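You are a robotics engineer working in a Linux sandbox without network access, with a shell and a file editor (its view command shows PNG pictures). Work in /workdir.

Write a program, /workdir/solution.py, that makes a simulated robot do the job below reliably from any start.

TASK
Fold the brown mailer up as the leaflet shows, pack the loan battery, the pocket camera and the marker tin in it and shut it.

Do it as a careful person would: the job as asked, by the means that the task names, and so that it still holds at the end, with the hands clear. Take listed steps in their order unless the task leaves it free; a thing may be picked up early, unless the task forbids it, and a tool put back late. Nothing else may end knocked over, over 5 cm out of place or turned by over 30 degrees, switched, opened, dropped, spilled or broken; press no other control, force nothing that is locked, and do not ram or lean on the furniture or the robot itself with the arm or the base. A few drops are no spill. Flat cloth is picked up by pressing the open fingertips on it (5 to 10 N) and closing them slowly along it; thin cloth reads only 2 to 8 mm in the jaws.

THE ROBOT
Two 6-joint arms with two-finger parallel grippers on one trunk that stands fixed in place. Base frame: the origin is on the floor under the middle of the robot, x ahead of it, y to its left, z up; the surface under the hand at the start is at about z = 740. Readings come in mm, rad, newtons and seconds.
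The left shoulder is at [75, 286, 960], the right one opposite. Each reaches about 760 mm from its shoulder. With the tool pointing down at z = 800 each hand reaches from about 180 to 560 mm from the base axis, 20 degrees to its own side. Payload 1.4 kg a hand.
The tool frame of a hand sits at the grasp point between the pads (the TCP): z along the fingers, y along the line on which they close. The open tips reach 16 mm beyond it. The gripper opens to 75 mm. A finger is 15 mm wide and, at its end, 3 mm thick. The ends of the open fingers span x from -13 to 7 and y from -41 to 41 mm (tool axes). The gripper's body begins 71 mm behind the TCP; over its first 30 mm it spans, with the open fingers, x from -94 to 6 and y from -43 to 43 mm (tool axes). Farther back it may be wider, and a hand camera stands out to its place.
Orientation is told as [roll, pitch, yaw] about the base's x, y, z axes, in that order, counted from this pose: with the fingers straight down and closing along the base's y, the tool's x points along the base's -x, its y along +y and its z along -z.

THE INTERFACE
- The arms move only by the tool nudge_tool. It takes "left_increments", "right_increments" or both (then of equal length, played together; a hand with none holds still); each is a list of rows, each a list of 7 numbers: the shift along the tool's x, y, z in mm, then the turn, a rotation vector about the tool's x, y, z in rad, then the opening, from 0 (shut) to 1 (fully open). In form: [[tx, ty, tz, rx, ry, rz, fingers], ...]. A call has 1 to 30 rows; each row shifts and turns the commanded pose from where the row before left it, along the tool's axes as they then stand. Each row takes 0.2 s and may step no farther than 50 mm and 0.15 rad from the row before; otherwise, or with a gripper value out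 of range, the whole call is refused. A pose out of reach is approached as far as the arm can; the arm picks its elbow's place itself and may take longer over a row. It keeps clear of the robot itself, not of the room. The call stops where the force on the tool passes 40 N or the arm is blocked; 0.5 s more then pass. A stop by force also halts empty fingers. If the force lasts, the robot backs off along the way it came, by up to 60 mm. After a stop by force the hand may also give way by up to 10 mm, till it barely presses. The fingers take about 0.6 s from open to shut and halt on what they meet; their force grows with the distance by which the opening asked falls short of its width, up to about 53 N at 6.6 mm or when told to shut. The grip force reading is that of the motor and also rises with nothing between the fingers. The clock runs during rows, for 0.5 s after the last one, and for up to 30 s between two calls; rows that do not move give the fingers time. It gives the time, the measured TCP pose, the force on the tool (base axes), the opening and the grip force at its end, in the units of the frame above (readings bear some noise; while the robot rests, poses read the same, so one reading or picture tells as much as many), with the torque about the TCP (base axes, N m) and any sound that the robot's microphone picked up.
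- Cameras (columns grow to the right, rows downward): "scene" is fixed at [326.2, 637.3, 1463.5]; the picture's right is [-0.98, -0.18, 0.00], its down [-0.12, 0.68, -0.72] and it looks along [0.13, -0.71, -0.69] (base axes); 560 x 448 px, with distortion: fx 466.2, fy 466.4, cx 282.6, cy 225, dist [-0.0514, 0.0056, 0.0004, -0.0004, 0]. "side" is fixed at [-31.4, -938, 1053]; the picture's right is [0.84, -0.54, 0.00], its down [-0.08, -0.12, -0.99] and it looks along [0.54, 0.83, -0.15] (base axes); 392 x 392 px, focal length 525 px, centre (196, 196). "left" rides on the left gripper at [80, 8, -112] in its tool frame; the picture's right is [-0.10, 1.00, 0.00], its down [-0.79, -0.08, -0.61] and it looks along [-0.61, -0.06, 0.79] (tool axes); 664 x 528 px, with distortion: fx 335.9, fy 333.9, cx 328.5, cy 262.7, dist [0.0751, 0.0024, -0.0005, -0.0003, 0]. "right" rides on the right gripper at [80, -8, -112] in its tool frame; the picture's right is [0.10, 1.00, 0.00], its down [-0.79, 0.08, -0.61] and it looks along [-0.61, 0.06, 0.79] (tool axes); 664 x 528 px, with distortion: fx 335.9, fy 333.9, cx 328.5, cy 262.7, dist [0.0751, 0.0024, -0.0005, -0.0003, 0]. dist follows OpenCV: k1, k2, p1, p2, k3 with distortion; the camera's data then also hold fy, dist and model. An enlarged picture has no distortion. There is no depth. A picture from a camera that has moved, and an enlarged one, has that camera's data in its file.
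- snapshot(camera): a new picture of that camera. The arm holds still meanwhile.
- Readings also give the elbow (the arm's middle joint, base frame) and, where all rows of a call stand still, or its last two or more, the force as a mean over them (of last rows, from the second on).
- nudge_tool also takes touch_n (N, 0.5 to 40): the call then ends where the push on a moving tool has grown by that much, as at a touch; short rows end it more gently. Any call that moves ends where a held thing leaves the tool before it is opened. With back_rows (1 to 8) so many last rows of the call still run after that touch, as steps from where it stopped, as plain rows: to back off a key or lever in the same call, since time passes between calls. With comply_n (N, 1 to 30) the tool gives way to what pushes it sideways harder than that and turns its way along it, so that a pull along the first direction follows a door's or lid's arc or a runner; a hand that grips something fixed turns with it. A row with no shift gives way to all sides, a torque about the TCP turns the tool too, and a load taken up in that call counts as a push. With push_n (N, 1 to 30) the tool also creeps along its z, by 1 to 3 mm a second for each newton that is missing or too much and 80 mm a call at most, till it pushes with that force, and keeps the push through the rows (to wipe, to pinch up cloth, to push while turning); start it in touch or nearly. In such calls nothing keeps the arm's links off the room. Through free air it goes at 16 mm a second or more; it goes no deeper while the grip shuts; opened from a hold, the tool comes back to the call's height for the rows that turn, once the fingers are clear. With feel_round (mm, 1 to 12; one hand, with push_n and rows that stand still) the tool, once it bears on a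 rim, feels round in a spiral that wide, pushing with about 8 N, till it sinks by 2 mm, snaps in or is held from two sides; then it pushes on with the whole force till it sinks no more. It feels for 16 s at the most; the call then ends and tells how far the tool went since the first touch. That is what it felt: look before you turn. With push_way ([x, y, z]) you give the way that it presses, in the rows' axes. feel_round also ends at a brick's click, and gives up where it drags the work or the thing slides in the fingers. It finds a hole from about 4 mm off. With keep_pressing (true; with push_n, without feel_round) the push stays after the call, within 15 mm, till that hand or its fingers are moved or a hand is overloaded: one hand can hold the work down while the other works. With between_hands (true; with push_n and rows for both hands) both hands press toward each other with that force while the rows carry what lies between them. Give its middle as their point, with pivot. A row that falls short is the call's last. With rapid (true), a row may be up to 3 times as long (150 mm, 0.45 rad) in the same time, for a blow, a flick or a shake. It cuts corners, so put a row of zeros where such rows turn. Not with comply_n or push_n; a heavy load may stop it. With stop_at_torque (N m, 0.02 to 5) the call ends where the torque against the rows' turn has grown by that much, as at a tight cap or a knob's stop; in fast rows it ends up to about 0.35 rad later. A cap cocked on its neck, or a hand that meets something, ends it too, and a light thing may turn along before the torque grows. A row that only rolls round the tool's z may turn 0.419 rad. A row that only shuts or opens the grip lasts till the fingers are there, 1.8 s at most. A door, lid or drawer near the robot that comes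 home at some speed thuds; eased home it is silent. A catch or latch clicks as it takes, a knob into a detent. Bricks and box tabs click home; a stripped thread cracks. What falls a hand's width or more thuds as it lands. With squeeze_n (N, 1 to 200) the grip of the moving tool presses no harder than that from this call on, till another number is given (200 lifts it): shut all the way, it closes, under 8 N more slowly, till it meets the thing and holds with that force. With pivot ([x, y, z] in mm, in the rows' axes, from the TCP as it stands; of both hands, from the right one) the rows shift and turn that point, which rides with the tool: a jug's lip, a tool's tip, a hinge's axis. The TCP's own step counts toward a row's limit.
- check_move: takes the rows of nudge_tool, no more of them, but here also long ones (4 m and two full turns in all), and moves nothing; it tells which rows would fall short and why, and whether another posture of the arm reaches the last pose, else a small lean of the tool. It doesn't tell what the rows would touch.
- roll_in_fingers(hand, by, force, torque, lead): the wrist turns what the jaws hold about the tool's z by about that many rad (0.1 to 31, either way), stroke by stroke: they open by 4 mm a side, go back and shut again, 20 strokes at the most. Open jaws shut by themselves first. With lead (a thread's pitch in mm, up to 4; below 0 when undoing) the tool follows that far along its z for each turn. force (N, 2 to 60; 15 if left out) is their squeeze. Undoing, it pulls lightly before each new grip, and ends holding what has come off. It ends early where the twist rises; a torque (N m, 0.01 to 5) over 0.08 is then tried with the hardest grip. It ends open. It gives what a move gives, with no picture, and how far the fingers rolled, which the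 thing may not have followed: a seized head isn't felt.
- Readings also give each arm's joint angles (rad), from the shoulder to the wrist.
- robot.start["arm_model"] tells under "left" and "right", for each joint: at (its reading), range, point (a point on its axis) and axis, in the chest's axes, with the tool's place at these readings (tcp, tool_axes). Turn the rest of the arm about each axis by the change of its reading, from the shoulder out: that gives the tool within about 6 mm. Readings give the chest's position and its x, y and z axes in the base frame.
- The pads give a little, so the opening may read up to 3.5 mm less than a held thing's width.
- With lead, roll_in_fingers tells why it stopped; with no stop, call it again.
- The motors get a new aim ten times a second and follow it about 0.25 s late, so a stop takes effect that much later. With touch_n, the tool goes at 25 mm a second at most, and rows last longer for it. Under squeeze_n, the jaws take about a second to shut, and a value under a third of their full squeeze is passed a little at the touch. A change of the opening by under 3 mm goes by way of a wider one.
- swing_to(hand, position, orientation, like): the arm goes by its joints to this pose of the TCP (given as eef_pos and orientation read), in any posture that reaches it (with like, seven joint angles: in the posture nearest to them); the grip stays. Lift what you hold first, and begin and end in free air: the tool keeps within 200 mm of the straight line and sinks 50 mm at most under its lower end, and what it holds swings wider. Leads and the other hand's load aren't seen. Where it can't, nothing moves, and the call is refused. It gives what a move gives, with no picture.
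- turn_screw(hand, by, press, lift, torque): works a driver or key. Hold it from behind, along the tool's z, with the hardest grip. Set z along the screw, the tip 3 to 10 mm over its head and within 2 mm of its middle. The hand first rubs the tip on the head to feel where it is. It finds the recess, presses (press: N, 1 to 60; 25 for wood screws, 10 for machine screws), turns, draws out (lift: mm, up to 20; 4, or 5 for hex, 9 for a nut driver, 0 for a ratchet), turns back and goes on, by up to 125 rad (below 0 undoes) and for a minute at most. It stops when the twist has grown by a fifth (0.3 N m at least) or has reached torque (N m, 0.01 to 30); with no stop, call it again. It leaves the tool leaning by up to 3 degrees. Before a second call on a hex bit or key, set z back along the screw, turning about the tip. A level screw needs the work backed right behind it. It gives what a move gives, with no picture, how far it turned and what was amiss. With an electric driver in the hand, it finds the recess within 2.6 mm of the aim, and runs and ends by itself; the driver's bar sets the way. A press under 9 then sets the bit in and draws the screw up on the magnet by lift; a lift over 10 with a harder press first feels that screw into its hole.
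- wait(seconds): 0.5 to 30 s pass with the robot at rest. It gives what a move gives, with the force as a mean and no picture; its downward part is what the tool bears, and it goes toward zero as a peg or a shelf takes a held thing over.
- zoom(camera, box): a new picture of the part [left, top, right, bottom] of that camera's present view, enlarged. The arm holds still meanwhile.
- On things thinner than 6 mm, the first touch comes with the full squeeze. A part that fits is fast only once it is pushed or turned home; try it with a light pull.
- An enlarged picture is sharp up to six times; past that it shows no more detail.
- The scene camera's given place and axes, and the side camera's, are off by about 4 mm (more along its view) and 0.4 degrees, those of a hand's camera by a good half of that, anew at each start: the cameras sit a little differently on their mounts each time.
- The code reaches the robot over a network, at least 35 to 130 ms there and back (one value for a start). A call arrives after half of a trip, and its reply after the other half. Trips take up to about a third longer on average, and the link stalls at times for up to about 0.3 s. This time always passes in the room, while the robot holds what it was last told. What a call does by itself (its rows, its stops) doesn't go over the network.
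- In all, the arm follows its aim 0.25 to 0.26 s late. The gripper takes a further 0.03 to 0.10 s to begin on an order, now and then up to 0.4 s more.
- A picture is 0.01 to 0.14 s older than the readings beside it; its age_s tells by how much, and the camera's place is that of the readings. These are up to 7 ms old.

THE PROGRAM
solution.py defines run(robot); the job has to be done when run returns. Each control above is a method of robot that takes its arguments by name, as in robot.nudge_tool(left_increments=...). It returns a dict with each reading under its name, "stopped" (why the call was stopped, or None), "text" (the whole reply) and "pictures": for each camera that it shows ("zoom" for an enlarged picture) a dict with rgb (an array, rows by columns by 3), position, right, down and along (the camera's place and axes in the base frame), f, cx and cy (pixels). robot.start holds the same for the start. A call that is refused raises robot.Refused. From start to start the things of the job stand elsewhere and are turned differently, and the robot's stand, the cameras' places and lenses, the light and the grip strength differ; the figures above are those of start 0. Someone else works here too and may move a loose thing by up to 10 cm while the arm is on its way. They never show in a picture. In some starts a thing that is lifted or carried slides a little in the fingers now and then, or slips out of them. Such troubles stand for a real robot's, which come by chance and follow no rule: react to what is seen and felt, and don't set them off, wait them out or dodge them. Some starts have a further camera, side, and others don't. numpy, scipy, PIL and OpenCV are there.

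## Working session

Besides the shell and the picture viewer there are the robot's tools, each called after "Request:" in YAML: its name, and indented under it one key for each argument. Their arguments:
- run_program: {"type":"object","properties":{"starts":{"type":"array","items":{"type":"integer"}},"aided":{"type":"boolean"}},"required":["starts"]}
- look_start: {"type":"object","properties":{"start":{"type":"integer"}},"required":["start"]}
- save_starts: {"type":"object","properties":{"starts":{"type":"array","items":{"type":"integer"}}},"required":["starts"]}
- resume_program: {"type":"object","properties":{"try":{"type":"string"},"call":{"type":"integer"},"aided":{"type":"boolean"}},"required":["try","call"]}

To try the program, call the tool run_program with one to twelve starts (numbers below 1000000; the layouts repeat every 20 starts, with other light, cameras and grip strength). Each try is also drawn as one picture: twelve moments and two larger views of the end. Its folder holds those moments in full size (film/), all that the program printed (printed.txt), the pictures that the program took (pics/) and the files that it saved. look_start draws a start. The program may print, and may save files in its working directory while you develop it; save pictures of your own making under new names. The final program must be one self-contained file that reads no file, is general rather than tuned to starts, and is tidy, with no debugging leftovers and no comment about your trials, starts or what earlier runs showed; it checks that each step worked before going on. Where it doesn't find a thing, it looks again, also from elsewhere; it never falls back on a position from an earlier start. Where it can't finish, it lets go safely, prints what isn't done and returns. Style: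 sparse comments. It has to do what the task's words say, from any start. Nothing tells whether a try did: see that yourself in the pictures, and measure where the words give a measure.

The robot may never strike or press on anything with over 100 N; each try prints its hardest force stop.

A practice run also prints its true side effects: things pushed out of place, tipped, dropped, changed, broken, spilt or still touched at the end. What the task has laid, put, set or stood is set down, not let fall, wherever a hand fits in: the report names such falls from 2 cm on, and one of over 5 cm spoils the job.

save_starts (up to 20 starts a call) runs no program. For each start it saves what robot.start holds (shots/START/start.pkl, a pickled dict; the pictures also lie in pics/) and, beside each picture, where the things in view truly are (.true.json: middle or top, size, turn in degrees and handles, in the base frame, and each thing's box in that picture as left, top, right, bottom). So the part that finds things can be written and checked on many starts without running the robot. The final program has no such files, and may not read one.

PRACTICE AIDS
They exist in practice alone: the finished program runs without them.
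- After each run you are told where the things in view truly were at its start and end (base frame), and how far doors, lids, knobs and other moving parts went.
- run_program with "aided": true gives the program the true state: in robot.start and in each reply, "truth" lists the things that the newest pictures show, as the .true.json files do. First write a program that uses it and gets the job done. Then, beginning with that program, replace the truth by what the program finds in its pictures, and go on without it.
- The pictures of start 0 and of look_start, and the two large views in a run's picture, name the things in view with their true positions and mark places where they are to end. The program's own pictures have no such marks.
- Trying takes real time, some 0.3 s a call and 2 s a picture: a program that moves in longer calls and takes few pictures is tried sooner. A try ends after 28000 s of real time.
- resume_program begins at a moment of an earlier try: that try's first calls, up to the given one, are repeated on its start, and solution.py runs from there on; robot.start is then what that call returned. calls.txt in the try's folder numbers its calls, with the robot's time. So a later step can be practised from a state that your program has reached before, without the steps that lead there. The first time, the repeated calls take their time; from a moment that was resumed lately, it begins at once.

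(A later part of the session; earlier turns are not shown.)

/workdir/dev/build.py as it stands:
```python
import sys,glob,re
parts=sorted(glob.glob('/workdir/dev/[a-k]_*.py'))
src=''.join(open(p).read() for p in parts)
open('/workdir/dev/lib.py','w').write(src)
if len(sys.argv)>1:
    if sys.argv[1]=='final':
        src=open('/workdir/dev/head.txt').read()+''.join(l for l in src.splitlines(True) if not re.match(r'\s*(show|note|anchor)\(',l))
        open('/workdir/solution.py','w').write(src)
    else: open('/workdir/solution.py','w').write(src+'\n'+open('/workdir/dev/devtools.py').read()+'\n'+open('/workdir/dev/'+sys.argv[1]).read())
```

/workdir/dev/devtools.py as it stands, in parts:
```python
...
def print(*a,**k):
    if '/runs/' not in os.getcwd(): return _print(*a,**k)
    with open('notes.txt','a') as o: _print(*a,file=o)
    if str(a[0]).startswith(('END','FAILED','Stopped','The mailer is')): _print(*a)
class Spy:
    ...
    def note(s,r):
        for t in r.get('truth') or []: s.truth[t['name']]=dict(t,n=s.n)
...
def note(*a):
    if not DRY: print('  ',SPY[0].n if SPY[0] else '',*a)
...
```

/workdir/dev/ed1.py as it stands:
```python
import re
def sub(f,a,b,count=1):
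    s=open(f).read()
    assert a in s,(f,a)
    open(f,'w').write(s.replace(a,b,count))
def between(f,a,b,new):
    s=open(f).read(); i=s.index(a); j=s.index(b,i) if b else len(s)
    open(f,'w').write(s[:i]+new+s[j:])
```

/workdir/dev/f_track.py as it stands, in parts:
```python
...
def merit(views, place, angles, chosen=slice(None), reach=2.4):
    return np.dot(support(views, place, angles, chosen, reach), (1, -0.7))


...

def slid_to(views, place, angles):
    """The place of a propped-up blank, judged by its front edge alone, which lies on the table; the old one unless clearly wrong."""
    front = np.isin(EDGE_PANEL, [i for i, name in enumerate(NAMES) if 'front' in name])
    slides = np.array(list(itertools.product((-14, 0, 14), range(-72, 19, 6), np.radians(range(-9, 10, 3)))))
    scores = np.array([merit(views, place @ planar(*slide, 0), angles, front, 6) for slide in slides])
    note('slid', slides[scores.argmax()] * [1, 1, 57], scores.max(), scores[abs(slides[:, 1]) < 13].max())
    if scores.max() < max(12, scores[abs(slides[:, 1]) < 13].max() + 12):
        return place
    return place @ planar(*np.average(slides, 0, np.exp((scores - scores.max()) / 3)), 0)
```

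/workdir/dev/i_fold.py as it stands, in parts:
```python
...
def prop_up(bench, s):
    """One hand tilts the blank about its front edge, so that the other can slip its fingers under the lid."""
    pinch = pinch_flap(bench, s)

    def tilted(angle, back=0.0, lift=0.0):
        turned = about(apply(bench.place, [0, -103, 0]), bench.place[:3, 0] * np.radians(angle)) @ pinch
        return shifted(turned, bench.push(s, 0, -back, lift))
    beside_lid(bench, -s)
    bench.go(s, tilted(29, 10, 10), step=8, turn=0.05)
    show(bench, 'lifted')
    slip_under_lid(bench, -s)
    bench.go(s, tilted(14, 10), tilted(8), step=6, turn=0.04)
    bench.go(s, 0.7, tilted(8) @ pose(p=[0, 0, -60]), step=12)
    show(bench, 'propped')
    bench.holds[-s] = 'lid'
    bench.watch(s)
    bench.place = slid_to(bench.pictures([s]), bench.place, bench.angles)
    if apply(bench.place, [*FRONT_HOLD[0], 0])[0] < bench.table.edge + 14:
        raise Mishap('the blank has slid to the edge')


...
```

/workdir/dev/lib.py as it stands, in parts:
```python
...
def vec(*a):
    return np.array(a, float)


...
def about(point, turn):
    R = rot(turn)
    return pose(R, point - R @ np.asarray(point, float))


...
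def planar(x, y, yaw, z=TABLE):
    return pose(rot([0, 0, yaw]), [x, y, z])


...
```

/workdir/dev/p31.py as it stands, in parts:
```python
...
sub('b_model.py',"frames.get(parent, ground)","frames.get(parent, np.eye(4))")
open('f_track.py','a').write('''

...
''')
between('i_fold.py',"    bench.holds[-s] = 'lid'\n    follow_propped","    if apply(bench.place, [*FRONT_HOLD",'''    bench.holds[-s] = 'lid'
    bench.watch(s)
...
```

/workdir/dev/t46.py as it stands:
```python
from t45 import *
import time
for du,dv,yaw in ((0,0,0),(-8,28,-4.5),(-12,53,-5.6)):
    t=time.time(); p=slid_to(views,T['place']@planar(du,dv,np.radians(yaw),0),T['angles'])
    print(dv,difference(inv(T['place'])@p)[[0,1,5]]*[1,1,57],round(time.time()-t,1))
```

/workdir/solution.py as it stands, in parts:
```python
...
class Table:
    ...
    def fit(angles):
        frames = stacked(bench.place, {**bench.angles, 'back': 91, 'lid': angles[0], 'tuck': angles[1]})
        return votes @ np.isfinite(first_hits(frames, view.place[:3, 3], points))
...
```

```bash
cd /workdir/dev; cat > p32.py <<'E'
from ed1 import sub, between
between('f_track.py',"def slid_to(",None,'''def slid_to(views, place, angles, s):
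    """The place of a blank that is propped up and rests on a front corner on side s; the old one unless that is clearly wrong."""
    slides = np.array(list(itertools.product((-20, -10, 0, 10, 20), range(-72, 19, 6), np.radians(np.arange(-7.5, 8, 2.5)))))
    tilts = [about(vec(148 * s, -103, 0), np.radians([pitch, s * roll, 0])) for pitch, roll in ((5, 11), (6, 8), (3, 13), (8, 2))]
    scores = np.array([max(merit(views, place @ planar(*slide, 0) @ tilt, angles, reach=5) for tilt in tilts) for slide in slides])
    note('slid', slides[scores.argmax()] * [1, 1, 57], scores.max(), scores[abs(slides[:, 1]) < 13].max())
    if scores.max() < max(0, scores[abs(slides[:, 1]) < 13].max()) + 25:
        return place
    return place @ planar(*np.average(slides, 0, np.exp((scores - scores.max()) / 10)), 0)
''')
sub('i_fold.py',"bench.place, bench.angles)\n    if apply","bench.place, bench.angles, s)\n    if apply")
E
python3 p32.py; python3 build.py final; python3 lint.py; sed -i "s/T\['angles'\])/T['angles'],1)/" t46.py; timeout 50 python3 t46.py; sed -n '/^def prop_up/,/^def under_lid/p' i_fold.py
```

```text
UNUSED global run
2470 lines; longest 136 []
     slid [ 0.  -6.   2.5] 118.1 118.1
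0 [0. 0. 0.] 14.8
     slid [ 10.  -36.    7.5] 106.1 -48.39999999999999
28 [-2.5 -6.7  2.1] 13.5
     slid [ 10.  -60.    7.5] 99.2 -74.6
53 [-5.  -5.4  1.3] 12.7
def prop_up(bench, s):
    """One hand tilts the blank about its front edge, so that the other can slip its fingers under the lid."""
    pinch = pinch_flap(bench, s)

    def tilted(angle, back=0.0, lift=0.0):
        turned = about(apply(bench.place, [0, -103, 0]), bench.place[:3, 0] * np.radians(angle)) @ pinch
        return shifted(turned, bench.push(s, 0, -back, lift))
    beside_lid(bench, -s)
    bench.go(s, tilted(29, 10, 10), step=8, turn=0.05)
    show(bench, 'lifted')
    slip_under_lid(bench, -s)
    bench.go(s, tilted(14, 10), tilted(8), step=6, turn=0.04)
    bench.go(s, 0.7, tilted(8) @ pose(p=[0, 0, -60]), step=12)
    show(bench, 'propped')
    bench.holds[-s] = 'lid'
    bench.watch(s)
    bench.place = slid_to(bench.pictures([s]), bench.place, bench.angles, s)
    if apply(bench.place, [*FRONT_HOLD[0], 0])[0] < bench.table.edge + 14:
        raise Mishap('the blank has slid to the edge')


def under_lid(bench, s, crease, angle, force=0.0):
```

```bash
cd /workdir/dev; cat > p33.py <<'E'
from ed1 import sub, between
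between('f_track.py',"    slides = np.array(list(itertools.product((-20",None,'''    tilts = [about(vec(148 * s, -103, 0), np.radians([pitch, s * roll, 0])) for pitch, roll in ((5, 11), (6, 8), (3, 13), (8, 2))]

    def best(across, along, turns):
        places = [place @ planar(u, v, np.radians(turn), 0) for u, v, turn in itertools.product(across, along, turns)]
        return max(((merit(views, T @ tilt, angles, reach=5), T) for T in places for tilt in tilts), key=lambda fit: fit[0])
    staying = best((-10, 0, 10), range(-12, 13, 6), (-2.5, 0, 2.5))[0]
    note('staying', staying)
    if staying > 30:
        return place
    sliding, slid = best(range(-20, 21, 10), range(-72, 19, 6), np.arange(-7.5, 8, 2.5))
    return slid if sliding > max(0, staying) + 25 else place
''')
sub('f_track.py',"""    sliding, slid = best(""","""    sliding, slid = best(""")
E
python3 p33.py; python3 build.py final; python3 lint.py; sed -i 's/((0,0,0),(-8,28,-4.5),(-12,53,-5.6))/((0,0,0),(-8,28,-4.5))/' t46.py; timeout 50 python3 t46.py; cd /workdir; python3 -c "import solution; print('ok')"; cp solution.py dev/solution_v33.py
```

```text
UNUSED global run
2474 lines; longest 136 []
     staying 118.1
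0 [0. 0. 0.] 0.9
     staying -48.39999999999999
28 [-0.9 -8.7  3. ] 12.9
ok
```

Request:
run_program:
  starts: [140,141,142,143,144,145,146,147,148,149]

```text
start 140: the program ran to its end; ended at 1119 s after 519 calls; force stops 0; side effects: none; picture: runs/083_start140/film.png
truly, at the start (base frame, mm): brown mailer middle [390.0, -20.0, 741.0], turned -114.0 degrees; loan battery middle [453.0, 262.0, 753.0], turned 76.0 degrees; brown mailer inside top [393.0, -22.0, 742.0], turned -114.0 degrees; pocket camera middle [675.0, -287.0, 754.0], turned 141.0 degrees; marker tin middle [509.0, -238.0, 752.0], turned -87.0 degrees; lens hood middle [444.0, 585.0, 864.0], turned -90.0 degrees; imager lens middle [444.0, 585.0, 832.0], turned -90.0 degrees; lamp ring middle [444.0, 585.0, 803.0], turned -90.0 degrees; new filter middle [414.0, 425.0, 747.0], turned -90.0 degrees; brown mailer right inner wall middle [318.0, -183.0, 741.0], turned to 0.0 degrees (shut 90.0, open 0.0); brown mailer right wall top middle [329.0, -158.0, 741.0], turned to -0.0 degrees (shut 90.0, open 0.0); brown mailer right outer wall middle [341.0, -132.0, 741.0], turned to -0.0 degrees (shut 90.0, open 0.0); brown mailer right back ear middle [412.0, -156.0, 741.0], turned to 0.0 degrees (shut 90.0, open 0.0); brown mailer right front ear middle [274.0, -96.0, 741.0], turned to -0.0 degrees (shut 90.0, open 0.0); brown mailer right lid wing middle [488.0, -180.0, 741.0], turned to 0.0 degrees (shut 90.0, open 0.0); marker block middle [414.0, -395.0, 752.0], turned 96.0 degrees
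truly, at the end (base frame, mm): brown mailer middle [404.0, 8.0, 741.0], turned -95.0 degrees; loan battery middle [412.0, 66.0, 755.0], turned -4.0 degrees; brown mailer inside top [408.0, 8.0, 742.0], turned -95.0 degrees; pocket camera middle [406.0, -48.0, 756.0], turned -93.0 degrees; marker tin middle [413.0, 7.0, 754.0], turned -89.0 degrees; marker block middle [414.0, -395.0, 752.0], turned 96.0 degrees; marker block middle [359.0, -495.0, 752.0], turned 82.0 degrees; marker block middle [494.0, -395.0, 752.0], turned -174.0 degrees; brown mailer right wall top middle [396.0, -85.0, 793.0], turned to 91.3 degrees (shut 90.0, open 0.0); brown mailer right front ear middle [365.0, -83.0, 767.0], turned to 89.4 degrees (shut 90.0, open 0.0); brown mailer right outer wall middle [396.0, -88.0, 767.0], turned to 89.5 degrees (shut 90.0, open 0.0); brown mailer left wall top middle [411.0, 102.0, 793.0], turned to 91.7 degrees (shut 90.0, open 0.0); brown mailer left front ear middle [380.0, 104.0, 767.0], turned to 89.4 degrees (shut 90.0, open 0.0); brown mailer right inner wall middle [396.0, -82.0, 768.0], turned to 87.9 degrees (shut 90.0, open 0.0); brown mailer right lid wing middle [396.0, -78.0, 772.0], turned to 92.2 degrees (shut 90.0, open 0.0); brown mailer right back ear middle [424.0, -87.0, 765.0], turned to 89.5 degrees (shut 90.0, open 0.0)
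truly, parts that move: brown mailer right inner wall turns from 90 (shut) to 0 (open) degrees: 0 at the start, -0.1 to 107.5 on the way, 87.9 at the end; brown mailer right wall top turns from 90 (shut) to 0 (open) degrees: -0 at the start, -0.1 to 100.8 on the way, 91.3 at the end; brown mailer right outer wall turns from 90 (shut) to 0 (open) degrees: -0 at the start, -0.1 to 90.5 on the way, 89.5 at the end; brown mailer right back ear turns from 90 (shut) to 0 (open) degrees: 0 at the start, -17 to 144.4 on the way, 89.5 at the end; brown mailer right front ear turns from 90 (shut) to 0 (open) degrees: -0 at the start, -17.9 to 147.1 on the way, 89.4 at the end; brown mailer right lid wing turns from 90 (shut) to 0 (open) degrees: 0 at the start, -1.4 to 172 on the way, 92.2 at the end; brown mailer left front ear turns from 90 (shut) to 0 (open) degrees: -0 at the start, -17.9 to 144 on the way, 89.4 at the end; brown mailer left inner wall turns from 90 (shut) to 0 (open) degrees: 0 at the start, 0 to 107 on the way, 87.5 at the end
The mailer is folded, packed and shut.

start 141: the program ran to its end; ended at 1521 s after 768 calls; force stops 0; side effects: none; picture: runs/083_start141/film.png
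truly, at the start (base frame, mm): brown mailer middle [422.0, -41.0, 741.0], turned -99.0 degrees; loan battery middle [448.0, 295.0, 753.0], turned 28.0 degrees; brown mailer inside top [426.0, -42.0, 742.0], turned -99.0 degrees; pocket camera middle [475.0, -259.0, 754.0], turned 62.0 degrees; marker tin middle [634.0, -215.0, 752.0], turned 43.0 degrees; brown mailer right front ear middle [330.0, -144.0, 741.0], turned to -0.0 degrees (shut 90.0, open 0.0); brown mailer left front ear middle [365.0, 85.0, 741.0], turned to -0.0 degrees (shut 90.0, open 0.0); brown mailer right outer wall middle [403.0, -162.0, 741.0], turned to -0.0 degrees (shut 90.0, open 0.0); brown mailer right wall top middle [399.0, -189.0, 741.0], turned to -0.0 degrees (shut 90.0, open 0.0); brown mailer right inner wall middle [395.0, -217.0, 741.0], turned to 0.0 degrees (shut 90.0, open 0.0); brown mailer front wall middle [346.0, -29.0, 741.0], turned to 0.0 degrees (shut 90.0, open 0.0); brown mailer left outer wall middle [440.0, 80.0, 741.0], turned to -0.0 degrees (shut 90.0, open 0.0); brown mailer right back ear middle [479.0, -166.0, 741.0], turned to 0.0 degrees (shut 90.0, open 0.0); brown mailer left wall top middle [445.0, 108.0, 741.0], turned to -0.0 degrees (shut 90.0, open 0.0); brown mailer left inner wall middle [449.0, 135.0, 741.0], turned to 0.0 degrees (shut 90.0, open 0.0); brown mailer back wall middle [498.0, -53.0, 741.0], turned to -0.0 degrees (shut 90.0, open 0.0)
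truly, at the end (base frame, mm): brown mailer middle [442.0, -240.0, 741.0], turned -104.0 degrees; loan battery middle [563.0, 43.0, 753.0], turned -3.0 degrees; brown mailer inside top [446.0, -241.0, 742.0], turned -104.0 degrees; pocket camera middle [436.0, -294.0, 760.0], turned -11.0 degrees; marker tin middle [379.0, 38.0, 752.0], turned 28.0 degrees; brown mailer right wall top middle [419.0, -331.0, 793.0], turned to 89.9 degrees (shut 90.0, open 0.0); brown mailer right front ear middle [392.0, -323.0, 765.0], turned to 89.5 degrees (shut 90.0, open 0.0); brown mailer right lid wing middle [477.0, -358.0, 844.0], turned to -0.3 degrees (shut 90.0, open 0.0); brown mailer right outer wall middle [419.0, -333.0, 767.0], turned to 89.5 degrees (shut 90.0, open 0.0); brown mailer right inner wall middle [420.0, -328.0, 768.0], turned to 89.3 degrees (shut 90.0, open 0.0); brown mailer tuck flap middle [511.0, -257.0, 915.0], turned to -0.0 degrees (shut 90.0, open 0.0); brown mailer front wall middle [393.0, -227.0, 767.0], turned to 91.5 degrees (shut 90.0, open 0.0); brown mailer right back ear middle [450.0, -338.0, 768.0], turned to 89.4 degrees (shut 90.0, open 0.0); brown mailer lid middle [503.0, -255.0, 842.0], turned to -0.7 degrees (shut 90.0, open 0.0); marker block middle [464.0, -395.0, 752.0], turned 96.0 degrees; new filter middle [464.0, 425.0, 747.0], turned -90.0 degrees
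truly, parts that move: brown mailer right front ear turns from 90 (shut) to 0 (open) degrees: -0 at the start, -17.8 to 142.9 on the way, 89.5 at the end; brown mailer left front ear turns from 90 (shut) to 0 (open) degrees: -0 at the start, -17.8 to 152.3 on the way, 89.5 at the end; brown mailer right outer wall turns from 90 (shut) to 0 (open) degrees: -0 at the start, -1.5 to 90.5 on the way, 89.5 at the end; brown mailer right wall top turns from 90 (shut) to 0 (open) degrees: -0 at the start, -0.1 to 100.4 on the way, 89.9 at the end; brown mailer right inner wall turns from 90 (shut) to 0 (open) degrees: 0 at the start, -0.3 to 103.4 on the way, 89.3 at the end; brown mailer front wall turns from 90 (shut) to 0 (open) degrees: 0 at the start, 0 to 148.7 on the way, 91.5 at the end; brown mailer left outer wall turns from 90 (shut) to 0 (open) degrees: -0 at the start, -0.5 to 90.9 on the way, 89.5 at the end; brown mailer right back ear turns from 90 (shut) to 0 (open) degrees: 0 at the start, -13.5 to 149.6 on the way, 89.4 at the end
While trying to straighten the wing: the fingers missed the card
While trying to pack the battery: something is in the way
While trying to pack the battery: something is in the way
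While trying to pack the camera: it is not in the fingers
While trying to pack the battery: something is in the way
While trying to pack the tin: the arm does not get there
While trying to pack the tin: something is in the way
While trying to pack the battery: it is not in the fingers
While trying to pack the tin: something is in the way
While trying to pack the battery: something is in the way
While trying to pack the tin: something is in the way
While trying to pack the battery: something is in the way
While trying to pack the tin: something is in the way
While trying to pack the battery: something is in the way
Stopped: could not pack the battery. Not done: pack the battery, the camera and the tin; fold the wings; shut the lid.

start 142: the program ran to its end; ended at 1084 s after 503 calls; force stops 0; side effects: none; picture: runs/083_start142/film.png
truly, at the start (base frame, mm): brown mailer middle [498.0, -50.0, 741.0], turned -63.0 degrees; loan battery middle [514.0, 283.0, 753.0], turned -126.0 degrees; brown mailer inside top [501.0, -49.0, 742.0], turned -63.0 degrees; pocket camera middle [618.0, -209.0, 756.0], turned -141.0 degrees; marker tin middle [427.0, -236.0, 752.0], turned -57.0 degrees; brown mailer front wall middle [430.0, -85.0, 741.0], turned to -0.0 degrees (shut 90.0, open 0.0); brown mailer right front ear middle [484.0, -188.0, 741.0], turned to -0.0 degrees (shut 90.0, open 0.0); brown mailer left front ear middle [378.0, 18.0, 741.0], turned to -0.0 degrees (shut 90.0, open 0.0); brown mailer right outer wall middle [554.0, -159.0, 741.0], turned to -0.0 degrees (shut 90.0, open 0.0); brown mailer right wall top middle [566.0, -184.0, 741.0], turned to -0.0 degrees (shut 90.0, open 0.0); brown mailer left inner wall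 middle [416.0, 108.0, 741.0], turned to -0.0 degrees (shut 90.0, open 0.0); brown mailer left wall top middle [429.0, 83.0, 741.0], turned to -0.0 degrees (shut 90.0, open 0.0); brown mailer right inner wall middle [579.0, -209.0, 741.0], turned to -0.0 degrees (shut 90.0, open 0.0); brown mailer left outer wall middle [442.0, 58.0, 741.0], turned to -0.0 degrees (shut 90.0, open 0.0); brown mailer back wall middle [566.0, -15.0, 741.0], turned to 0.0 degrees (shut 90.0, open 0.0); brown mailer right back ear middle [618.0, -119.0, 741.0], turned to 0.0 degrees (shut 90.0, open 0.0)
truly, at the end (base frame, mm): brown mailer middle [419.0, 2.0, 741.0], turned -89.0 degrees; loan battery middle [421.0, 61.0, 755.0], turned 178.0 degrees; brown mailer inside top [423.0, 2.0, 742.0], turned -89.0 degrees; pocket camera middle [427.0, -57.0, 756.0], turned 95.0 degrees; marker tin middle [431.0, 2.0, 754.0], turned -63.0 degrees; brown mailer left wall top middle [417.0, 96.0, 793.0], turned to 93.0 degrees (shut 90.0, open 0.0); marker block middle [514.0, -395.0, 752.0], turned 96.0 degrees; brown mailer left front ear middle [386.0, 95.0, 767.0], turned to 89.4 degrees (shut 90.0, open 0.0); brown mailer right wall top middle [420.0, -91.0, 793.0], turned to 91.6 degrees (shut 90.0, open 0.0); marker block middle [459.0, -495.0, 752.0], turned 82.0 degrees; brown mailer right front ear middle [388.0, -92.0, 767.0], turned to 89.4 degrees (shut 90.0, open 0.0); new filter middle [514.0, 425.0, 747.0], turned -90.0 degrees; brown mailer left outer wall middle [417.0, 98.0, 767.0], turned to 89.5 degrees (shut 90.0, open 0.0); brown mailer left inner wall middle [417.0, 93.0, 767.0], turned to 86.1 degrees (shut 90.0, open 0.0); brown mailer left lid wing middle [417.0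, 89.0, 772.0], turned to 92.6 degrees (shut 90.0, open 0.0); brown mailer right outer wall middle [420.0, -94.0, 767.0], turned to 89.5 degrees (shut 90.0, open 0.0)
truly, parts that move: brown mailer front wall turns from 90 (shut) to 0 (open) degrees: -0 at the start, -0 to 149.9 on the way, 84.4 at the end; brown mailer right front ear turns from 90 (shut) to 0 (open) degrees: -0 at the start, -21.3 to 146.7 on the way, 89.4 at the end; brown mailer left front ear turns from 90 (shut) to 0 (open) degrees: -0 at the start, -21.3 to 148.4 on the way, 89.4 at the end; brown mailer right outer wall turns from 90 (shut) to 0 (open) degrees: -0 at the start, -0.1 to 90.5 on the way, 89.5 at the end; brown mailer right wall top turns from 90 (shut) to 0 (open) degrees: -0 at the start, -0.2 to 100.7 on the way, 91.6 at the end; brown mailer left inner wall turns from 90 (shut) to 0 (open) degrees: -0 at the start, -0.7 to 107.6 on the way, 86.1 at the end; brown mailer left wall top turns from 90 (shut) to 0 (open) degrees: -0 at the start, -1.2 to 100.7 on the way, 93 at the end; brown mailer right inner wall turns from 90 (shut) to 0 (open) degrees: -0 at the start, -0 to 107.6 on the way, 87.6 at the end
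The mailer is folded, packed and shut.

start 143: the program ran to its end; ended at 1178 s after 570 calls; force stops 0; side effects: none; picture: runs/083_start143/film.png
truly, at the start (base frame, mm): brown mailer middle [335.0, -80.0, 741.0], turned -114.0 degrees; loan battery middle [407.0, 199.0, 753.0], turned -57.0 degrees; brown mailer inside top [339.0, -81.0, 742.0], turned -114.0 degrees; pocket camera middle [372.0, -340.0, 754.0], turned -53.0 degrees; marker tin middle [532.0, -304.0, 752.0], turned -113.0 degrees; brown mailer left front ear middle [313.0, 57.0, 741.0], turned to -0.0 degrees (shut 90.0, open 0.0); brown mailer front wall middle [265.0, -48.0, 741.0], turned to 0.0 degrees (shut 90.0, open 0.0); brown mailer left outer wall middle [385.0, 32.0, 741.0], turned to -0.0 degrees (shut 90.0, open 0.0); brown mailer left wall top middle [396.0, 58.0, 741.0], turned to -0.0 degrees (shut 90.0, open 0.0); brown mailer left inner wall middle [408.0, 83.0, 741.0], turned to -0.0 degrees (shut 90.0, open 0.0); brown mailer right inner wall middle [263.0, -242.0, 741.0], turned to -0.0 degrees (shut 90.0, open 0.0); brown mailer right wall top middle [274.0, -217.0, 741.0], turned to -0.0 degrees (shut 90.0, open 0.0); brown mailer right outer wall middle [285.0, -191.0, 741.0], turned to -0.0 degrees (shut 90.0, open 0.0); brown mailer right back ear middle [357.0, -216.0, 741.0], turned to 0.0 degrees (shut 90.0, open 0.0); brown mailer left back ear middle [451.0, -5.0, 741.0], turned to 0.0 degrees (shut 90.0, open 0.0); brown mailer back wall middle [406.0, -111.0, 741.0], turned to -0.0 degrees (shut 90.0, open 0.0)
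truly, at the end (base frame, mm): brown mailer middle [415.0, -22.0, 741.0], turned -91.0 degrees; loan battery middle [427.0, 31.0, 755.0], turned -5.0 degrees; brown mailer inside top [419.0, -22.0, 742.0], turned -91.0 degrees; pocket camera middle [405.0, -83.0, 756.0], turned -95.0 degrees; marker tin middle [421.0, -22.0, 754.0], turned -116.0 degrees; new filter middle [364.0, 325.0, 747.0], turned -90.0 degrees; marker block middle [364.0, -495.0, 752.0], turned 96.0 degrees; brown mailer right wall top middle [413.0, -116.0, 793.0], turned to 88.2 degrees (shut 90.0, open 0.0); brown mailer right front ear middle [382.0, -115.0, 768.0], turned to 89.4 degrees (shut 90.0, open 0.0); marker block middle [444.0, -495.0, 752.0], turned -174.0 degrees; brown mailer right outer wall middle [413.0, -118.0, 767.0], turned to 89.5 degrees (shut 90.0, open 0.0); brown mailer right inner wall middle [414.0, -113.0, 768.0], turned to 91.0 degrees (shut 90.0, open 0.0); brown mailer right lid wing middle [413.0, -108.0, 772.0], turned to 93.5 degrees (shut 90.0, open 0.0); brown mailer left wall top middle [417.0, 72.0, 793.0], turned to 87.1 degrees (shut 90.0, open 0.0); brown mailer right back ear middle [442.0, -116.0, 765.0], turned to 89.5 degrees (shut 90.0, open 0.0); brown mailer left front ear middle [385.0, 73.0, 768.0], turned to 89.4 degrees (shut 90.0, open 0.0)
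truly, parts that move: brown mailer left front ear turns from 90 (shut) to 0 (open) degrees: -0 at the start, -19.6 to 143.2 on the way, 89.4 at the end; brown mailer front wall turns from 90 (shut) to 0 (open) degrees: 0 at the start, 0 to 149.3 on the way, 83.6 at the end; brown mailer left outer wall turns from 90 (shut) to 0 (open) degrees: -0 at the start, -0.1 to 90.5 on the way, 89.5 at the end; brown mailer left wall top turns from 90 (shut) to 0 (open) degrees: -0 at the start, -0.2 to 96.6 on the way, 87.1 at the end; brown mailer left inner wall turns from 90 (shut) to 0 (open) degrees: -0 at the start, -0.1 to 107.1 on the way, 92.1 at the end; brown mailer right inner wall turns from 90 (shut) to 0 (open) degrees: -0 at the start, -0 to 109.8 on the way, 91 at the end; brown mailer right wall top turns from 90 (shut) to 0 (open) degrees: -0 at the start, -0.1 to 98.1 on the way, 88.2 at the end; brown mailer right outer wall turns from 90 (shut) to 0 (open) degrees: -0 at the start, -0.6 to 90.5 on the way, 89.5 at the end
The mailer is folded, packed and shut.

start 144: the program ran to its end; ended at 1224 s after 588 calls; force stops 0; side effects: none; picture: runs/083_start144/film.png
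truly, at the start (base frame, mm): brown mailer middle [379.0, 39.0, 741.0], turned 132.0 degrees; loan battery middle [504.0, 325.0, 753.0], turned -26.0 degrees; brown mailer inside top [376.0, 36.0, 742.0], turned 132.0 degrees; pocket camera middle [469.0, -196.0, 754.0], turned -169.0 degrees; marker tin middle [398.0, -228.0, 752.0], turned 127.0 degrees; marker block middle [359.0, -495.0, 752.0], turned 82.0 degrees; marker block middle [359.0, -595.0, 752.0], turned 6.0 degrees; brown mailer right wall top middle [278.0, 151.0, 741.0], turned to -0.0 degrees (shut 90.0, open 0.0); brown mailer right outer wall middle [297.0, 130.0, 741.0], turned to -0.0 degrees (shut 90.0, open 0.0); brown mailer right inner wall middle [260.0, 171.0, 741.0], turned to -0.0 degrees (shut 90.0, open 0.0); brown mailer right front ear middle [358.0, 175.0, 741.0], turned to -0.0 degrees (shut 90.0, open 0.0); brown mailer right back ear middle [246.0, 74.0, 741.0], turned to 0.0 degrees (shut 90.0, open 0.0); marker block middle [414.0, -395.0, 752.0], turned 96.0 degrees; marker block middle [359.0, -695.0, 752.0], turned -6.0 degrees; brown mailer front wall middle [436.0, 90.0, 741.0], turned to 0.0 degrees (shut 90.0, open 0.0); brown mailer right lid wing middle [193.0, 15.0, 741.0], turned to 0.0 degrees (shut 90.0, open 0.0)
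truly, at the end (base frame, mm): brown mailer middle [397.0, 4.0, 741.0], turned -91.0 degrees; loan battery middle [401.0, 59.0, 755.0], turned -3.0 degrees; brown mailer inside top [401.0, 4.0, 742.0], turned -91.0 degrees; pocket camera middle [382.0, -52.0, 756.0], turned -97.0 degrees; marker tin middle [406.0, 2.0, 754.0], turned 115.0 degrees; marker block middle [414.0, -395.0, 752.0], turned 96.0 degrees; new filter middle [414.0, 425.0, 747.0], turned -90.0 degrees; marker block middle [359.0, -495.0, 752.0], turned 82.0 degrees; marker block middle [494.0, -395.0, 752.0], turned -174.0 degrees; brown mailer right wall top middle [395.0, -90.0, 793.0], turned to 90.6 degrees (shut 90.0, open 0.0); brown mailer left wall top middle [398.0, 98.0, 793.0], turned to 92.0 degrees (shut 90.0, open 0.0); brown mailer left front ear middle [367.0, 98.0, 767.0], turned to 89.4 degrees (shut 90.0, open 0.0); brown mailer right front ear middle [363.0, -89.0, 767.0], turned to 89.4 degrees (shut 90.0, open 0.0); brown mailer right outer wall middle [395.0, -92.0, 767.0], turned to 89.5 degrees (shut 90.0, open 0.0); brown mailer left outer wall middle [398.0, 100.0, 767.0], turned to 89.5 degrees (shut 90.0, open 0.0); brown mailer right inner wall middle [395.0, -87.0, 768.0], turned to 88.6 degrees (shut 90.0, open 0.0)
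truly, parts that move: brown mailer right wall top turns from 90 (shut) to 0 (open) degrees: -0 at the start, -0.1 to 100.7 on the way, 90.6 at the end; brown mailer right outer wall turns from 90 (shut) to 0 (open) degrees: -0 at the start, -0.6 to 90.5 on the way, 89.5 at the end; brown mailer right inner wall turns from 90 (shut) to 0 (open) degrees: -0 at the start, -2.1 to 106.7 on the way, 88.6 at the end; brown mailer right front ear turns from 90 (shut) to 0 (open) degrees: -0 at the start, -14.8 to 146.9 on the way, 89.4 at the end; brown mailer right back ear turns from 90 (shut) to 0 (open) degrees: 0 at the start, -14.6 to 149 on the way, 89.5 at the end; brown mailer front wall turns from 90 (shut) to 0 (open) degrees: 0 at the start, 0 to 148.1 on the way, 84.2 at the end; brown mailer right lid wing turns from 90 (shut) to 0 (open) degrees: 0 at the start, -1.4 to 172 on the way, 92.8 at the end; brown mailer left lid wing turns from 90 (shut) to 0 (open) degrees: 0 at the start, -12.3 to 172 on the way, 92.6 at the end
While trying to straighten the wing: the fingers missed the card
The mailer is folded, packed and shut.

start 145: the program ran to its end; ended at 1368 s after 681 calls; force stops 1, the hardest at 40 N; side effects: none; picture: runs/083_start145/film.png
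truly, at the start (base frame, mm): brown mailer middle [405.0, 183.0, 741.0], turned 145.0 degrees; loan battery middle [399.0, 390.0, 753.0], turned -133.0 degrees; brown mailer inside top [403.0, 180.0, 742.0], turned 145.0 degrees; pocket camera middle [551.0, -106.0, 754.0], turned -3.0 degrees; marker tin middle [467.0, -110.0, 752.0], turned 22.0 degrees; marker block middle [359.0, -395.0, 752.0], turned 82.0 degrees; marker block middle [359.0, -495.0, 752.0], turned 6.0 degrees; marker block middle [414.0, -295.0, 752.0], turned 96.0 degrees; brown mailer right outer wall middle [305.0, 253.0, 741.0], turned to -0.0 degrees (shut 90.0, open 0.0); brown mailer right front ear middle [354.0, 311.0, 741.0], turned to -0.0 degrees (shut 90.0, open 0.0); brown mailer right wall top middle [282.0, 270.0, 741.0], turned to -0.0 degrees (shut 90.0, open 0.0); brown mailer right inner wall middle [260.0, 286.0, 741.0], turned to -0.0 degrees (shut 90.0, open 0.0); brown mailer right back ear middle [267.0, 188.0, 741.0], turned to 0.0 degrees (shut 90.0, open 0.0); marker block middle [359.0, -595.0, 752.0], turned -6.0 degrees; brown mailer front wall middle [449.0, 246.0, 741.0], turned to 0.0 degrees (shut 90.0, open 0.0); brown mailer back wall middle [361.0, 120.0, 741.0], turned to -0.0 degrees (shut 90.0, open 0.0)
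truly, at the end (base frame, mm): brown mailer middle [409.0, 23.0, 741.0], turned -91.0 degrees; loan battery middle [416.0, 80.0, 755.0], turned 176.0 degrees; brown mailer inside top [413.0, 23.0, 742.0], turned -91.0 degrees; pocket camera middle [405.0, -30.0, 760.0], turned 177.0 degrees; marker tin middle [415.0, 24.0, 754.0], turned -4.0 degrees; marker block middle [359.0, -395.0, 752.0], turned 82.0 degrees; marker block middle [414.0, -295.0, 752.0], turned 96.0 degrees; marker block middle [359.0, -495.0, 752.0], turned 6.0 degrees; marker block middle [494.0, -295.0, 752.0], turned -174.0 degrees; brown mailer left wall top middle [411.0, 116.0, 793.0], turned to 87.3 degrees (shut 90.0, open 0.0); brown mailer left front ear middle [380.0, 117.0, 767.0], turned to 89.4 degrees (shut 90.0, open 0.0); brown mailer left outer wall middle [411.0, 119.0, 767.0], turned to 89.5 degrees (shut 90.0, open 0.0); brown mailer left inner wall middle [411.0, 114.0, 768.0], turned to 91.9 degrees (shut 90.0, open 0.0); new filter middle [414.0, 525.0, 747.0], turned -90.0 degrees; brown mailer left lid wing middle [410.0, 109.0, 772.0], turned to 92.8 degrees (shut 90.0, open 0.0); brown mailer left back ear middle [439.0, 116.0, 765.0], turned to 89.5 degrees (shut 90.0, open 0.0)
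truly, parts that move: brown mailer right outer wall turns from 90 (shut) to 0 (open) degrees: -0 at the start, -0.7 to 90.5 on the way, 89.5 at the end; brown mailer right front ear turns from 90 (shut) to 0 (open) degrees: -0 at the start, -20.8 to 150.3 on the way, 89.4 at the end; brown mailer right wall top turns from 90 (shut) to 0 (open) degrees: -0 at the start, -0.1 to 97.7 on the way, 86.2 at the end; brown mailer right inner wall turns from 90 (shut) to 0 (open) degrees: -0 at the start, -0 to 108.7 on the way, 93 at the end; brown mailer right back ear turns from 90 (shut) to 0 (open) degrees: 0 at the start, -14.7 to 142.7 on the way, 89.5 at the end; brown mailer front wall turns from 90 (shut) to 0 (open) degrees: 0 at the start, 0 to 149.8 on the way, 86.4 at the end; brown mailer back wall turns from 90 (shut) to 0 (open) degrees: -0 at the start, -0.5 to 92.1 on the way, 91.4 at the end; brown mailer right lid wing turns from 90 (shut) to 0 (open) degrees: 0 at the start, -1.5 to 172 on the way, 92.6 at the end
While trying to move the camera: it is not in the fingers
While trying to move the battery: it has moved
The mailer is folded, packed and shut.

start 146: the program ran to its end; ended at 1464 s after 718 calls; force stops 0; side effects: none; picture: runs/083_start146/film.png
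truly, at the start (base frame, mm): brown mailer middle [473.0, -163.0, 741.0], turned -63.0 degrees; loan battery middle [568.0, 258.0, 753.0], turned -11.0 degrees; brown mailer inside top [476.0, -161.0, 742.0], turned -63.0 degrees; pocket camera middle [699.0, -172.0, 755.0], turned 112.0 degrees; marker tin middle [624.0, -271.0, 752.0], turned -46.0 degrees; brown mailer left inner wall middle [391.0, -5.0, 741.0], turned to -0.0 degrees (shut 90.0, open 0.0); brown mailer front wall middle [405.0, -198.0, 741.0], turned to 0.0 degrees (shut 90.0, open 0.0); brown mailer left wall top middle [403.0, -30.0, 741.0], turned to -0.0 degrees (shut 90.0, open 0.0); brown mailer left front ear middle [352.0, -95.0, 741.0], turned to -0.0 degrees (shut 90.0, open 0.0); brown mailer left outer wall middle [416.0, -55.0, 741.0], turned to -0.0 degrees (shut 90.0, open 0.0); brown mailer right front ear middle [459.0, -300.0, 741.0], turned to 0.0 degrees (shut 90.0, open 0.0); brown mailer left back ear middle [486.0, -26.0, 741.0], turned to -0.0 degrees (shut 90.0, open 0.0); brown mailer right outer wall middle [529.0, -271.0, 741.0], turned to 0.0 degrees (shut 90.0, open 0.0); brown mailer right wall top middle [542.0, -296.0, 741.0], turned to -0.0 degrees (shut 90.0, open 0.0); brown mailer left lid wing middle [560.0, 3.0, 741.0], turned to 0.0 degrees (shut 90.0, open 0.0); marker block middle [464.0, -445.0, 752.0], turned 96.0 degrees
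truly, at the end (base frame, mm): brown mailer middle [441.0, -232.0, 741.0], turned -117.0 degrees; loan battery middle [489.0, 281.0, 753.0], turned -2.0 degrees; brown mailer inside top [444.0, -234.0, 742.0], turned -117.0 degrees; pocket camera middle [427.0, -283.0, 756.0], turned 64.0 degrees; marker tin middle [626.0, -264.0, 752.0], turned -44.0 degrees; brown mailer right lid wing middle [445.0, -354.0, 844.0], turned to 2.5 degrees (shut 90.0, open 0.0); brown mailer right wall top middle [398.0, -315.0, 793.0], turned to 89.6 degrees (shut 90.0, open 0.0); brown mailer right front ear middle [370.0, -301.0, 768.0], turned to 89.4 degrees (shut 90.0, open 0.0); brown mailer right outer wall middle [397.0, -317.0, 767.0], turned to 89.4 degrees (shut 90.0, open 0.0); brown mailer right inner wall middle [399.0, -313.0, 768.0], turned to 89.6 degrees (shut 90.0, open 0.0); brown mailer tuck flap middle [498.0, -261.0, 915.0], turned to 0.0 degrees (shut 90.0, open 0.0); brown mailer right back ear middle [426.0, -330.0, 768.0], turned to 89.4 degrees (shut 90.0, open 0.0); brown mailer lid middle [494.0, -259.0, 842.0], turned to 3.0 degrees (shut 90.0, open 0.0); brown mailer front wall middle [393.0, -207.0, 767.0], turned to 83.6 degrees (shut 90.0, open 0.0); new filter middle [464.0, 375.0, 747.0], turned -90.0 degrees; brown mailer back wall middle [489.0, -256.0, 767.0], turned to 83.5 degrees (shut 90.0, open 0.0)
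truly, parts that move: brown mailer left inner wall turns from 90 (shut) to 0 (open) degrees: -0 at the start, -3.9 to 10.4 on the way, -0 at the end; brown mailer front wall turns from 90 (shut) to 0 (open) degrees: 0 at the start, 0 to 148.3 on the way, 83.6 at the end; brown mailer left wall top turns from 90 (shut) to 0 (open) degrees: -0 at the start, -0.1 to 19.4 on the way, 4.2 at the end; brown mailer left front ear turns from 90 (shut) to 0 (open) degrees: -0 at the start, -16.2 to 147.5 on the way, 79.3 at the end; brown mailer left outer wall turns from 90 (shut) to 0 (open) degrees: -0 at the start, -0 to 91.2 on the way, 41.7 at the end; brown mailer right front ear turns from 90 (shut) to 0 (open) degrees: 0 at the start, -16.2 to 149 on the way, 89.4 at the end; brown mailer left back ear turns from 90 (shut) to 0 (open) degrees: -0 at the start, -18.6 to 153.9 on the way, 86.2 at the end; brown mailer right outer wall turns from 90 (shut) to 0 (open) degrees: 0 at the start, -0.9 to 90.5 on the way, 89.4 at the end
While trying to move the camera: it has moved
While trying to straighten the wing: the fingers missed the card
While trying to straighten the wing: the fingers missed the card
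While trying to pack the battery: something is in the way
While trying to pack the battery: something is in the way
While trying to pack the battery: something is in the way
While trying to pack the tin: something is in the way
While trying to pack the tin: something is in the way
While trying to pack the battery: something is in the way
While trying to pack the battery: something is in the way
While trying to pack the battery: something is in the way
While trying to pack the battery: something is in the way
Stopped: could not pack the battery. Not done: pack the battery, the camera and the tin; fold the wings; shut the lid.

start 147: the program ran to its end; ended at 1086 s after 508 calls; force stops 0; side effects: none; picture: runs/083_start147/film.png
truly, at the start (base frame, mm): brown mailer middle [395.0, -2.0, 741.0], turned -111.0 degrees; loan battery middle [515.0, 233.0, 753.0], turned 94.0 degrees; brown mailer inside top [398.0, -3.0, 742.0], turned -111.0 degrees; pocket camera middle [550.0, -244.0, 754.0], turned 24.0 degrees; marker tin middle [474.0, -214.0, 752.0], turned -76.0 degrees; brown mailer front wall middle [323.0, 26.0, 741.0], turned to 0.0 degrees (shut 90.0, open 0.0); marker block middle [359.0, -495.0, 752.0], turned 82.0 degrees; brown mailer left front ear middle [366.0, 133.0, 741.0], turned to -0.0 degrees (shut 90.0, open 0.0); brown mailer right front ear middle [283.0, -82.0, 741.0], turned to -0.0 degrees (shut 90.0, open 0.0); marker block middle [359.0, -595.0, 752.0], turned 6.0 degrees; brown mailer left outer wall middle [439.0, 112.0, 741.0], turned to -0.0 degrees (shut 90.0, open 0.0); brown mailer left wall top middle [449.0, 138.0, 741.0], turned to -0.0 degrees (shut 90.0, open 0.0); marker block middle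 [414.0, -395.0, 752.0], turned 96.0 degrees; brown mailer right outer wall middle [350.0, -115.0, 741.0], turned to -0.0 degrees (shut 90.0, open 0.0); brown mailer left inner wall middle [459.0, 164.0, 741.0], turned to 0.0 degrees (shut 90.0, open 0.0); brown mailer back wall middle [467.0, -30.0, 741.0], turned to -0.0 degrees (shut 90.0, open 0.0)
truly, at the end (base frame, mm): brown mailer middle [403.0, 6.0, 741.0], turned -91.0 degrees; loan battery middle [408.0, 65.0, 755.0], turned 176.0 degrees; brown mailer inside top [407.0, 6.0, 742.0], turned -91.0 degrees; pocket camera middle [405.0, -55.0, 756.0], turned -84.0 degrees; marker tin middle [409.0, 3.0, 754.0], turned -81.0 degrees; marker block middle [414.0, -395.0, 752.0], turned 96.0 degrees; new filter middle [414.0, 425.0, 747.0], turned -90.0 degrees; marker block middle [359.0, -495.0, 752.0], turned 82.0 degrees; marker block middle [494.0, -395.0, 752.0], turned -174.0 degrees; brown mailer left wall top middle [404.0, 99.0, 793.0], turned to 91.0 degrees (shut 90.0, open 0.0); brown mailer left front ear middle [373.0, 99.0, 767.0], turned to 89.4 degrees (shut 90.0, open 0.0); lens hood middle [444.0, 585.0, 864.0], turned -90.0 degrees; cracked filter middle [444.0, 585.0, 861.0], turned -90.0 degrees; brown mailer right wall top middle [402.0, -88.0, 793.0], turned to 91.8 degrees (shut 90.0, open 0.0); brown mailer left outer wall middle [404.0, 102.0, 767.0], turned to 89.5 degrees (shut 90.0, open 0.0); brown mailer right front ear middle [372.0, -88.0, 767.0], turned to 89.4 degrees (shut 90.0, open 0.0)
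truly, parts that move: brown mailer front wall turns from 90 (shut) to 0 (open) degrees: 0 at the start, 0 to 146.6 on the way, 86.5 at the end; brown mailer left front ear turns from 90 (shut) to 0 (open) degrees: -0 at the start, -11.7 to 147.1 on the way, 89.4 at the end; brown mailer right front ear turns from 90 (shut) to 0 (open) degrees: -0 at the start, -11.7 to 147.5 on the way, 89.4 at the end; brown mailer left outer wall turns from 90 (shut) to 0 (open) degrees: -0 at the start, -0 to 90.5 on the way, 89.5 at the end; brown mailer left wall top turns from 90 (shut) to 0 (open) degrees: -0 at the start, -0.1 to 100.5 on the way, 91 at the end; brown mailer right outer wall turns from 90 (shut) to 0 (open) degrees: -0 at the start, -0.1 to 90.5 on the way, 89.5 at the end; brown mailer left inner wall turns from 90 (shut) to 0 (open) degrees: 0 at the start, 0 to 107.5 on the way, 88.2 at the end; brown mailer back wall turns from 90 (shut) to 0 (open) degrees: -0 at the start, -0.6 to 92.1 on the way, 91.3 at the end
While trying to move the tin: it has moved
The mailer is folded, packed and shut.

start 148: the program ran to its end; ended at 1054 s after 505 calls; force stops 0; side effects: none; picture: runs/083_start148/film.png
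truly, at the start (base frame, mm): brown mailer middle [446.0, 59.0, 741.0], turned -58.0 degrees; loan battery middle [708.0, 207.0, 753.0], turned 13.0 degrees; brown mailer inside top [449.0, 61.0, 742.0], turned -58.0 degrees; pocket camera middle [356.0, -228.0, 754.0], turned -100.0 degrees; marker tin middle [688.0, -150.0, 752.0], turned 161.0 degrees; marker block middle [409.0, -495.0, 752.0], turned 82.0 degrees; marker block middle [409.0, -595.0, 752.0], turned 6.0 degrees; brown mailer left front ear middle [321.0, 117.0, 741.0], turned to -0.0 degrees (shut 90.0, open 0.0); brown mailer left outer wall middle [381.0, 162.0, 741.0], turned to -0.0 degrees (shut 90.0, open 0.0); brown mailer left wall top middle [367.0, 186.0, 741.0], turned to -0.0 degrees (shut 90.0, open 0.0); brown mailer left inner wall middle [352.0, 210.0, 741.0], turned to 0.0 degrees (shut 90.0, open 0.0); brown mailer front wall middle [381.0, 18.0, 741.0], turned to 0.0 degrees (shut 90.0, open 0.0); marker block middle [464.0, -395.0, 752.0], turned 96.0 degrees; marker block middle [409.0, -695.0, 752.0], turned -6.0 degrees; brown mailer left back ear middle [449.0, 196.0, 741.0], turned to 0.0 degrees (shut 90.0, open 0.0); brown mailer back wall middle [511.0, 99.0, 741.0], turned to -0.0 degrees (shut 90.0, open 0.0)
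truly, at the end (base frame, mm): brown mailer middle [406.0, 3.0, 741.0], turned -87.0 degrees; loan battery middle [406.0, 62.0, 755.0], turned 0.0 degrees; brown mailer inside top [410.0, 3.0, 742.0], turned -87.0 degrees; pocket camera middle [410.0, -59.0, 756.0], turned -82.0 degrees; marker tin middle [413.0, 3.0, 754.0], turned 140.0 degrees; marker block middle [464.0, -395.0, 752.0], turned 96.0 degrees; marker block middle [409.0, -495.0, 752.0], turned 82.0 degrees; new filter middle [464.0, 425.0, 747.0], turned -90.0 degrees; brown mailer left wall top middle [400.0, 97.0, 793.0], turned to 88.0 degrees (shut 90.0, open 0.0); brown mailer right wall top middle [411.0, -90.0, 793.0], turned to 91.0 degrees (shut 90.0, open 0.0); brown mailer right front ear middle [381.0, -92.0, 766.0], turned to 89.4 degrees (shut 90.0, open 0.0); brown mailer left front ear middle [370.0, 95.0, 766.0], turned to 89.4 degrees (shut 90.0, open 0.0); brown mailer left outer wall middle [400.0, 99.0, 767.0], turned to 89.5 degrees (shut 90.0, open 0.0); brown mailer right outer wall middle [412.0, -93.0, 767.0], turned to 89.5 degrees (shut 90.0, open 0.0); brown mailer left inner wall middle [401.0, 94.0, 768.0], turned to 91.2 degrees (shut 90.0, open 0.0); brown mailer left lid wing middle [400.0, 90.0, 772.0], turned to 92.5 degrees (shut 90.0, open 0.0)
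truly, parts that move: brown mailer left front ear turns from 90 (shut) to 0 (open) degrees: -0 at the start, -14.6 to 146.9 on the way, 89.4 at the end; brown mailer left outer wall turns from 90 (shut) to 0 (open) degrees: -0 at the start, -0.1 to 90.5 on the way, 89.5 at the end; brown mailer left wall top turns from 90 (shut) to 0 (open) degrees: -0 at the start, -0.4 to 100.6 on the way, 88 at the end; brown mailer left inner wall turns from 90 (shut) to 0 (open) degrees: 0 at the start, -0.2 to 108.3 on the way, 91.2 at the end; brown mailer front wall turns from 90 (shut) to 0 (open) degrees: 0 at the start, 0 to 148 on the way, 87.4 at the end; brown mailer left back ear turns from 90 (shut) to 0 (open) degrees: 0 at the start, -14.2 to 142.2 on the way, 89.4 at the end; brown mailer back wall turns from 90 (shut) to 0 (open) degrees: -0 at the start, -0.6 to 92.1 on the way, 91.3 at the end; brown mailer left lid wing turns from 90 (shut) to 0 (open) degrees: 0 at the start, -14.8 to 172 on the way, 92.5 at the end
The mailer is folded, packed and shut.

start 149: the program ran to its end; ended at 1135 s after 531 calls; force stops 0; side effects: none; picture: runs/083_start149/film.png
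truly, at the start (base frame, mm): brown mailer middle [383.0, 95.0, 741.0], turned 139.0 degrees; loan battery middle [444.0, 313.0, 753.0], turned -28.0 degrees; brown mailer inside top [381.0, 92.0, 742.0], turned 139.0 degrees; pocket camera middle [434.0, -210.0, 754.0], turned -111.0 degrees; marker tin middle [658.0, -183.0, 752.0], turned 75.0 degrees; brown mailer right outer wall middle [292.0, 175.0, 741.0], turned to -0.0 degrees (shut 90.0, open 0.0); brown mailer right back ear middle [247.0, 114.0, 741.0], turned to 0.0 degrees (shut 90.0, open 0.0); brown mailer left lid wing middle [362.0, -91.0, 741.0], turned to 0.0 degrees (shut 90.0, open 0.0); brown mailer right wall top middle [270.0, 194.0, 741.0], turned to -0.0 degrees (shut 90.0, open 0.0); brown mailer back wall middle [332.0, 37.0, 741.0], turned to -0.0 degrees (shut 90.0, open 0.0); brown mailer right inner wall middle [249.0, 212.0, 741.0], turned to 0.0 degrees (shut 90.0, open 0.0); brown mailer right front ear middle [346.0, 228.0, 741.0], turned to -0.0 degrees (shut 90.0, open 0.0); brown mailer front wall middle [434.0, 153.0, 741.0], turned to 0.0 degrees (shut 90.0, open 0.0); brown mailer right lid wing middle [201.0, 49.0, 741.0], turned to 0.0 degrees (shut 90.0, open 0.0); brown mailer left back ear middle [420.0, -38.0, 741.0], turned to 0.0 degrees (shut 90.0, open 0.0); brown mailer lid middle [282.0, -20.0, 741.0], turned to -0.0 degrees (shut 90.0, open 0.0)
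truly, at the end (base frame, mm): brown mailer middle [423.0, 2.0, 741.0], turned -89.0 degrees; loan battery middle [427.0, 59.0, 755.0], turned -3.0 degrees; brown mailer inside top [427.0, 2.0, 742.0], turned -89.0 degrees; pocket camera middle [426.0, -56.0, 756.0], turned -81.0 degrees; marker tin middle [428.0, 0.0, 754.0], turned 56.0 degrees; marker block middle [364.0, -395.0, 752.0], turned 96.0 degrees; new filter middle [364.0, 425.0, 747.0], turned -90.0 degrees; marker block middle [444.0, -395.0, 752.0], turned -174.0 degrees; marker block middle [309.0, -495.0, 752.0], turned 82.0 degrees; lens hood middle [394.0, 585.0, 864.0], turned -90.0 degrees; imager lens middle [394.0, 585.0, 832.0], turned -90.0 degrees; marker block middle [524.0, -395.0, 752.0], turned -85.0 degrees; brown mailer right wall top middle [425.0, -91.0, 793.0], turned to 89.3 degrees (shut 90.0, open 0.0); lamp ring middle [394.0, 585.0, 803.0], turned -90.0 degrees; brown mailer left wall top middle [421.0, 96.0, 793.0], turned to 92.4 degrees (shut 90.0, open 0.0); brown mailer right front ear middle [395.0, -92.0, 766.0], turned to 89.4 degrees (shut 90.0, open 0.0)
truly, parts that move: brown mailer right outer wall turns from 90 (shut) to 0 (open) degrees: -0 at the start, -0.3 to 90.5 on the way, 89.5 at the end; brown mailer right back ear turns from 90 (shut) to 0 (open) degrees: 0 at the start, -17.7 to 142.8 on the way, 89.4 at the end; brown mailer left lid wing turns from 90 (shut) to 0 (open) degrees: 0 at the start, -13.9 to 172 on the way, 93.1 at the end; brown mailer right wall top turns from 90 (shut) to 0 (open) degrees: -0 at the start, -0.2 to 96.1 on the way, 89.3 at the end; brown mailer back wall turns from 90 (shut) to 0 (open) degrees: -0 at the start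, -0.5 to 92.1 on the way, 91.3 at the end; brown mailer right inner wall turns from 90 (shut) to 0 (open) degrees: 0 at the start, -0.1 to 108 on the way, 89.9 at the end; brown mailer right front ear turns from 90 (shut) to 0 (open) degrees: -0 at the start, -19.1 to 153.8 on the way, 89.4 at the end; brown mailer front wall turns from 90 (shut) to 0 (open) degrees: 0 at the start, 0 to 149.2 on the way, 88.2 at the end
The mailer is folded, packed and shut.
```

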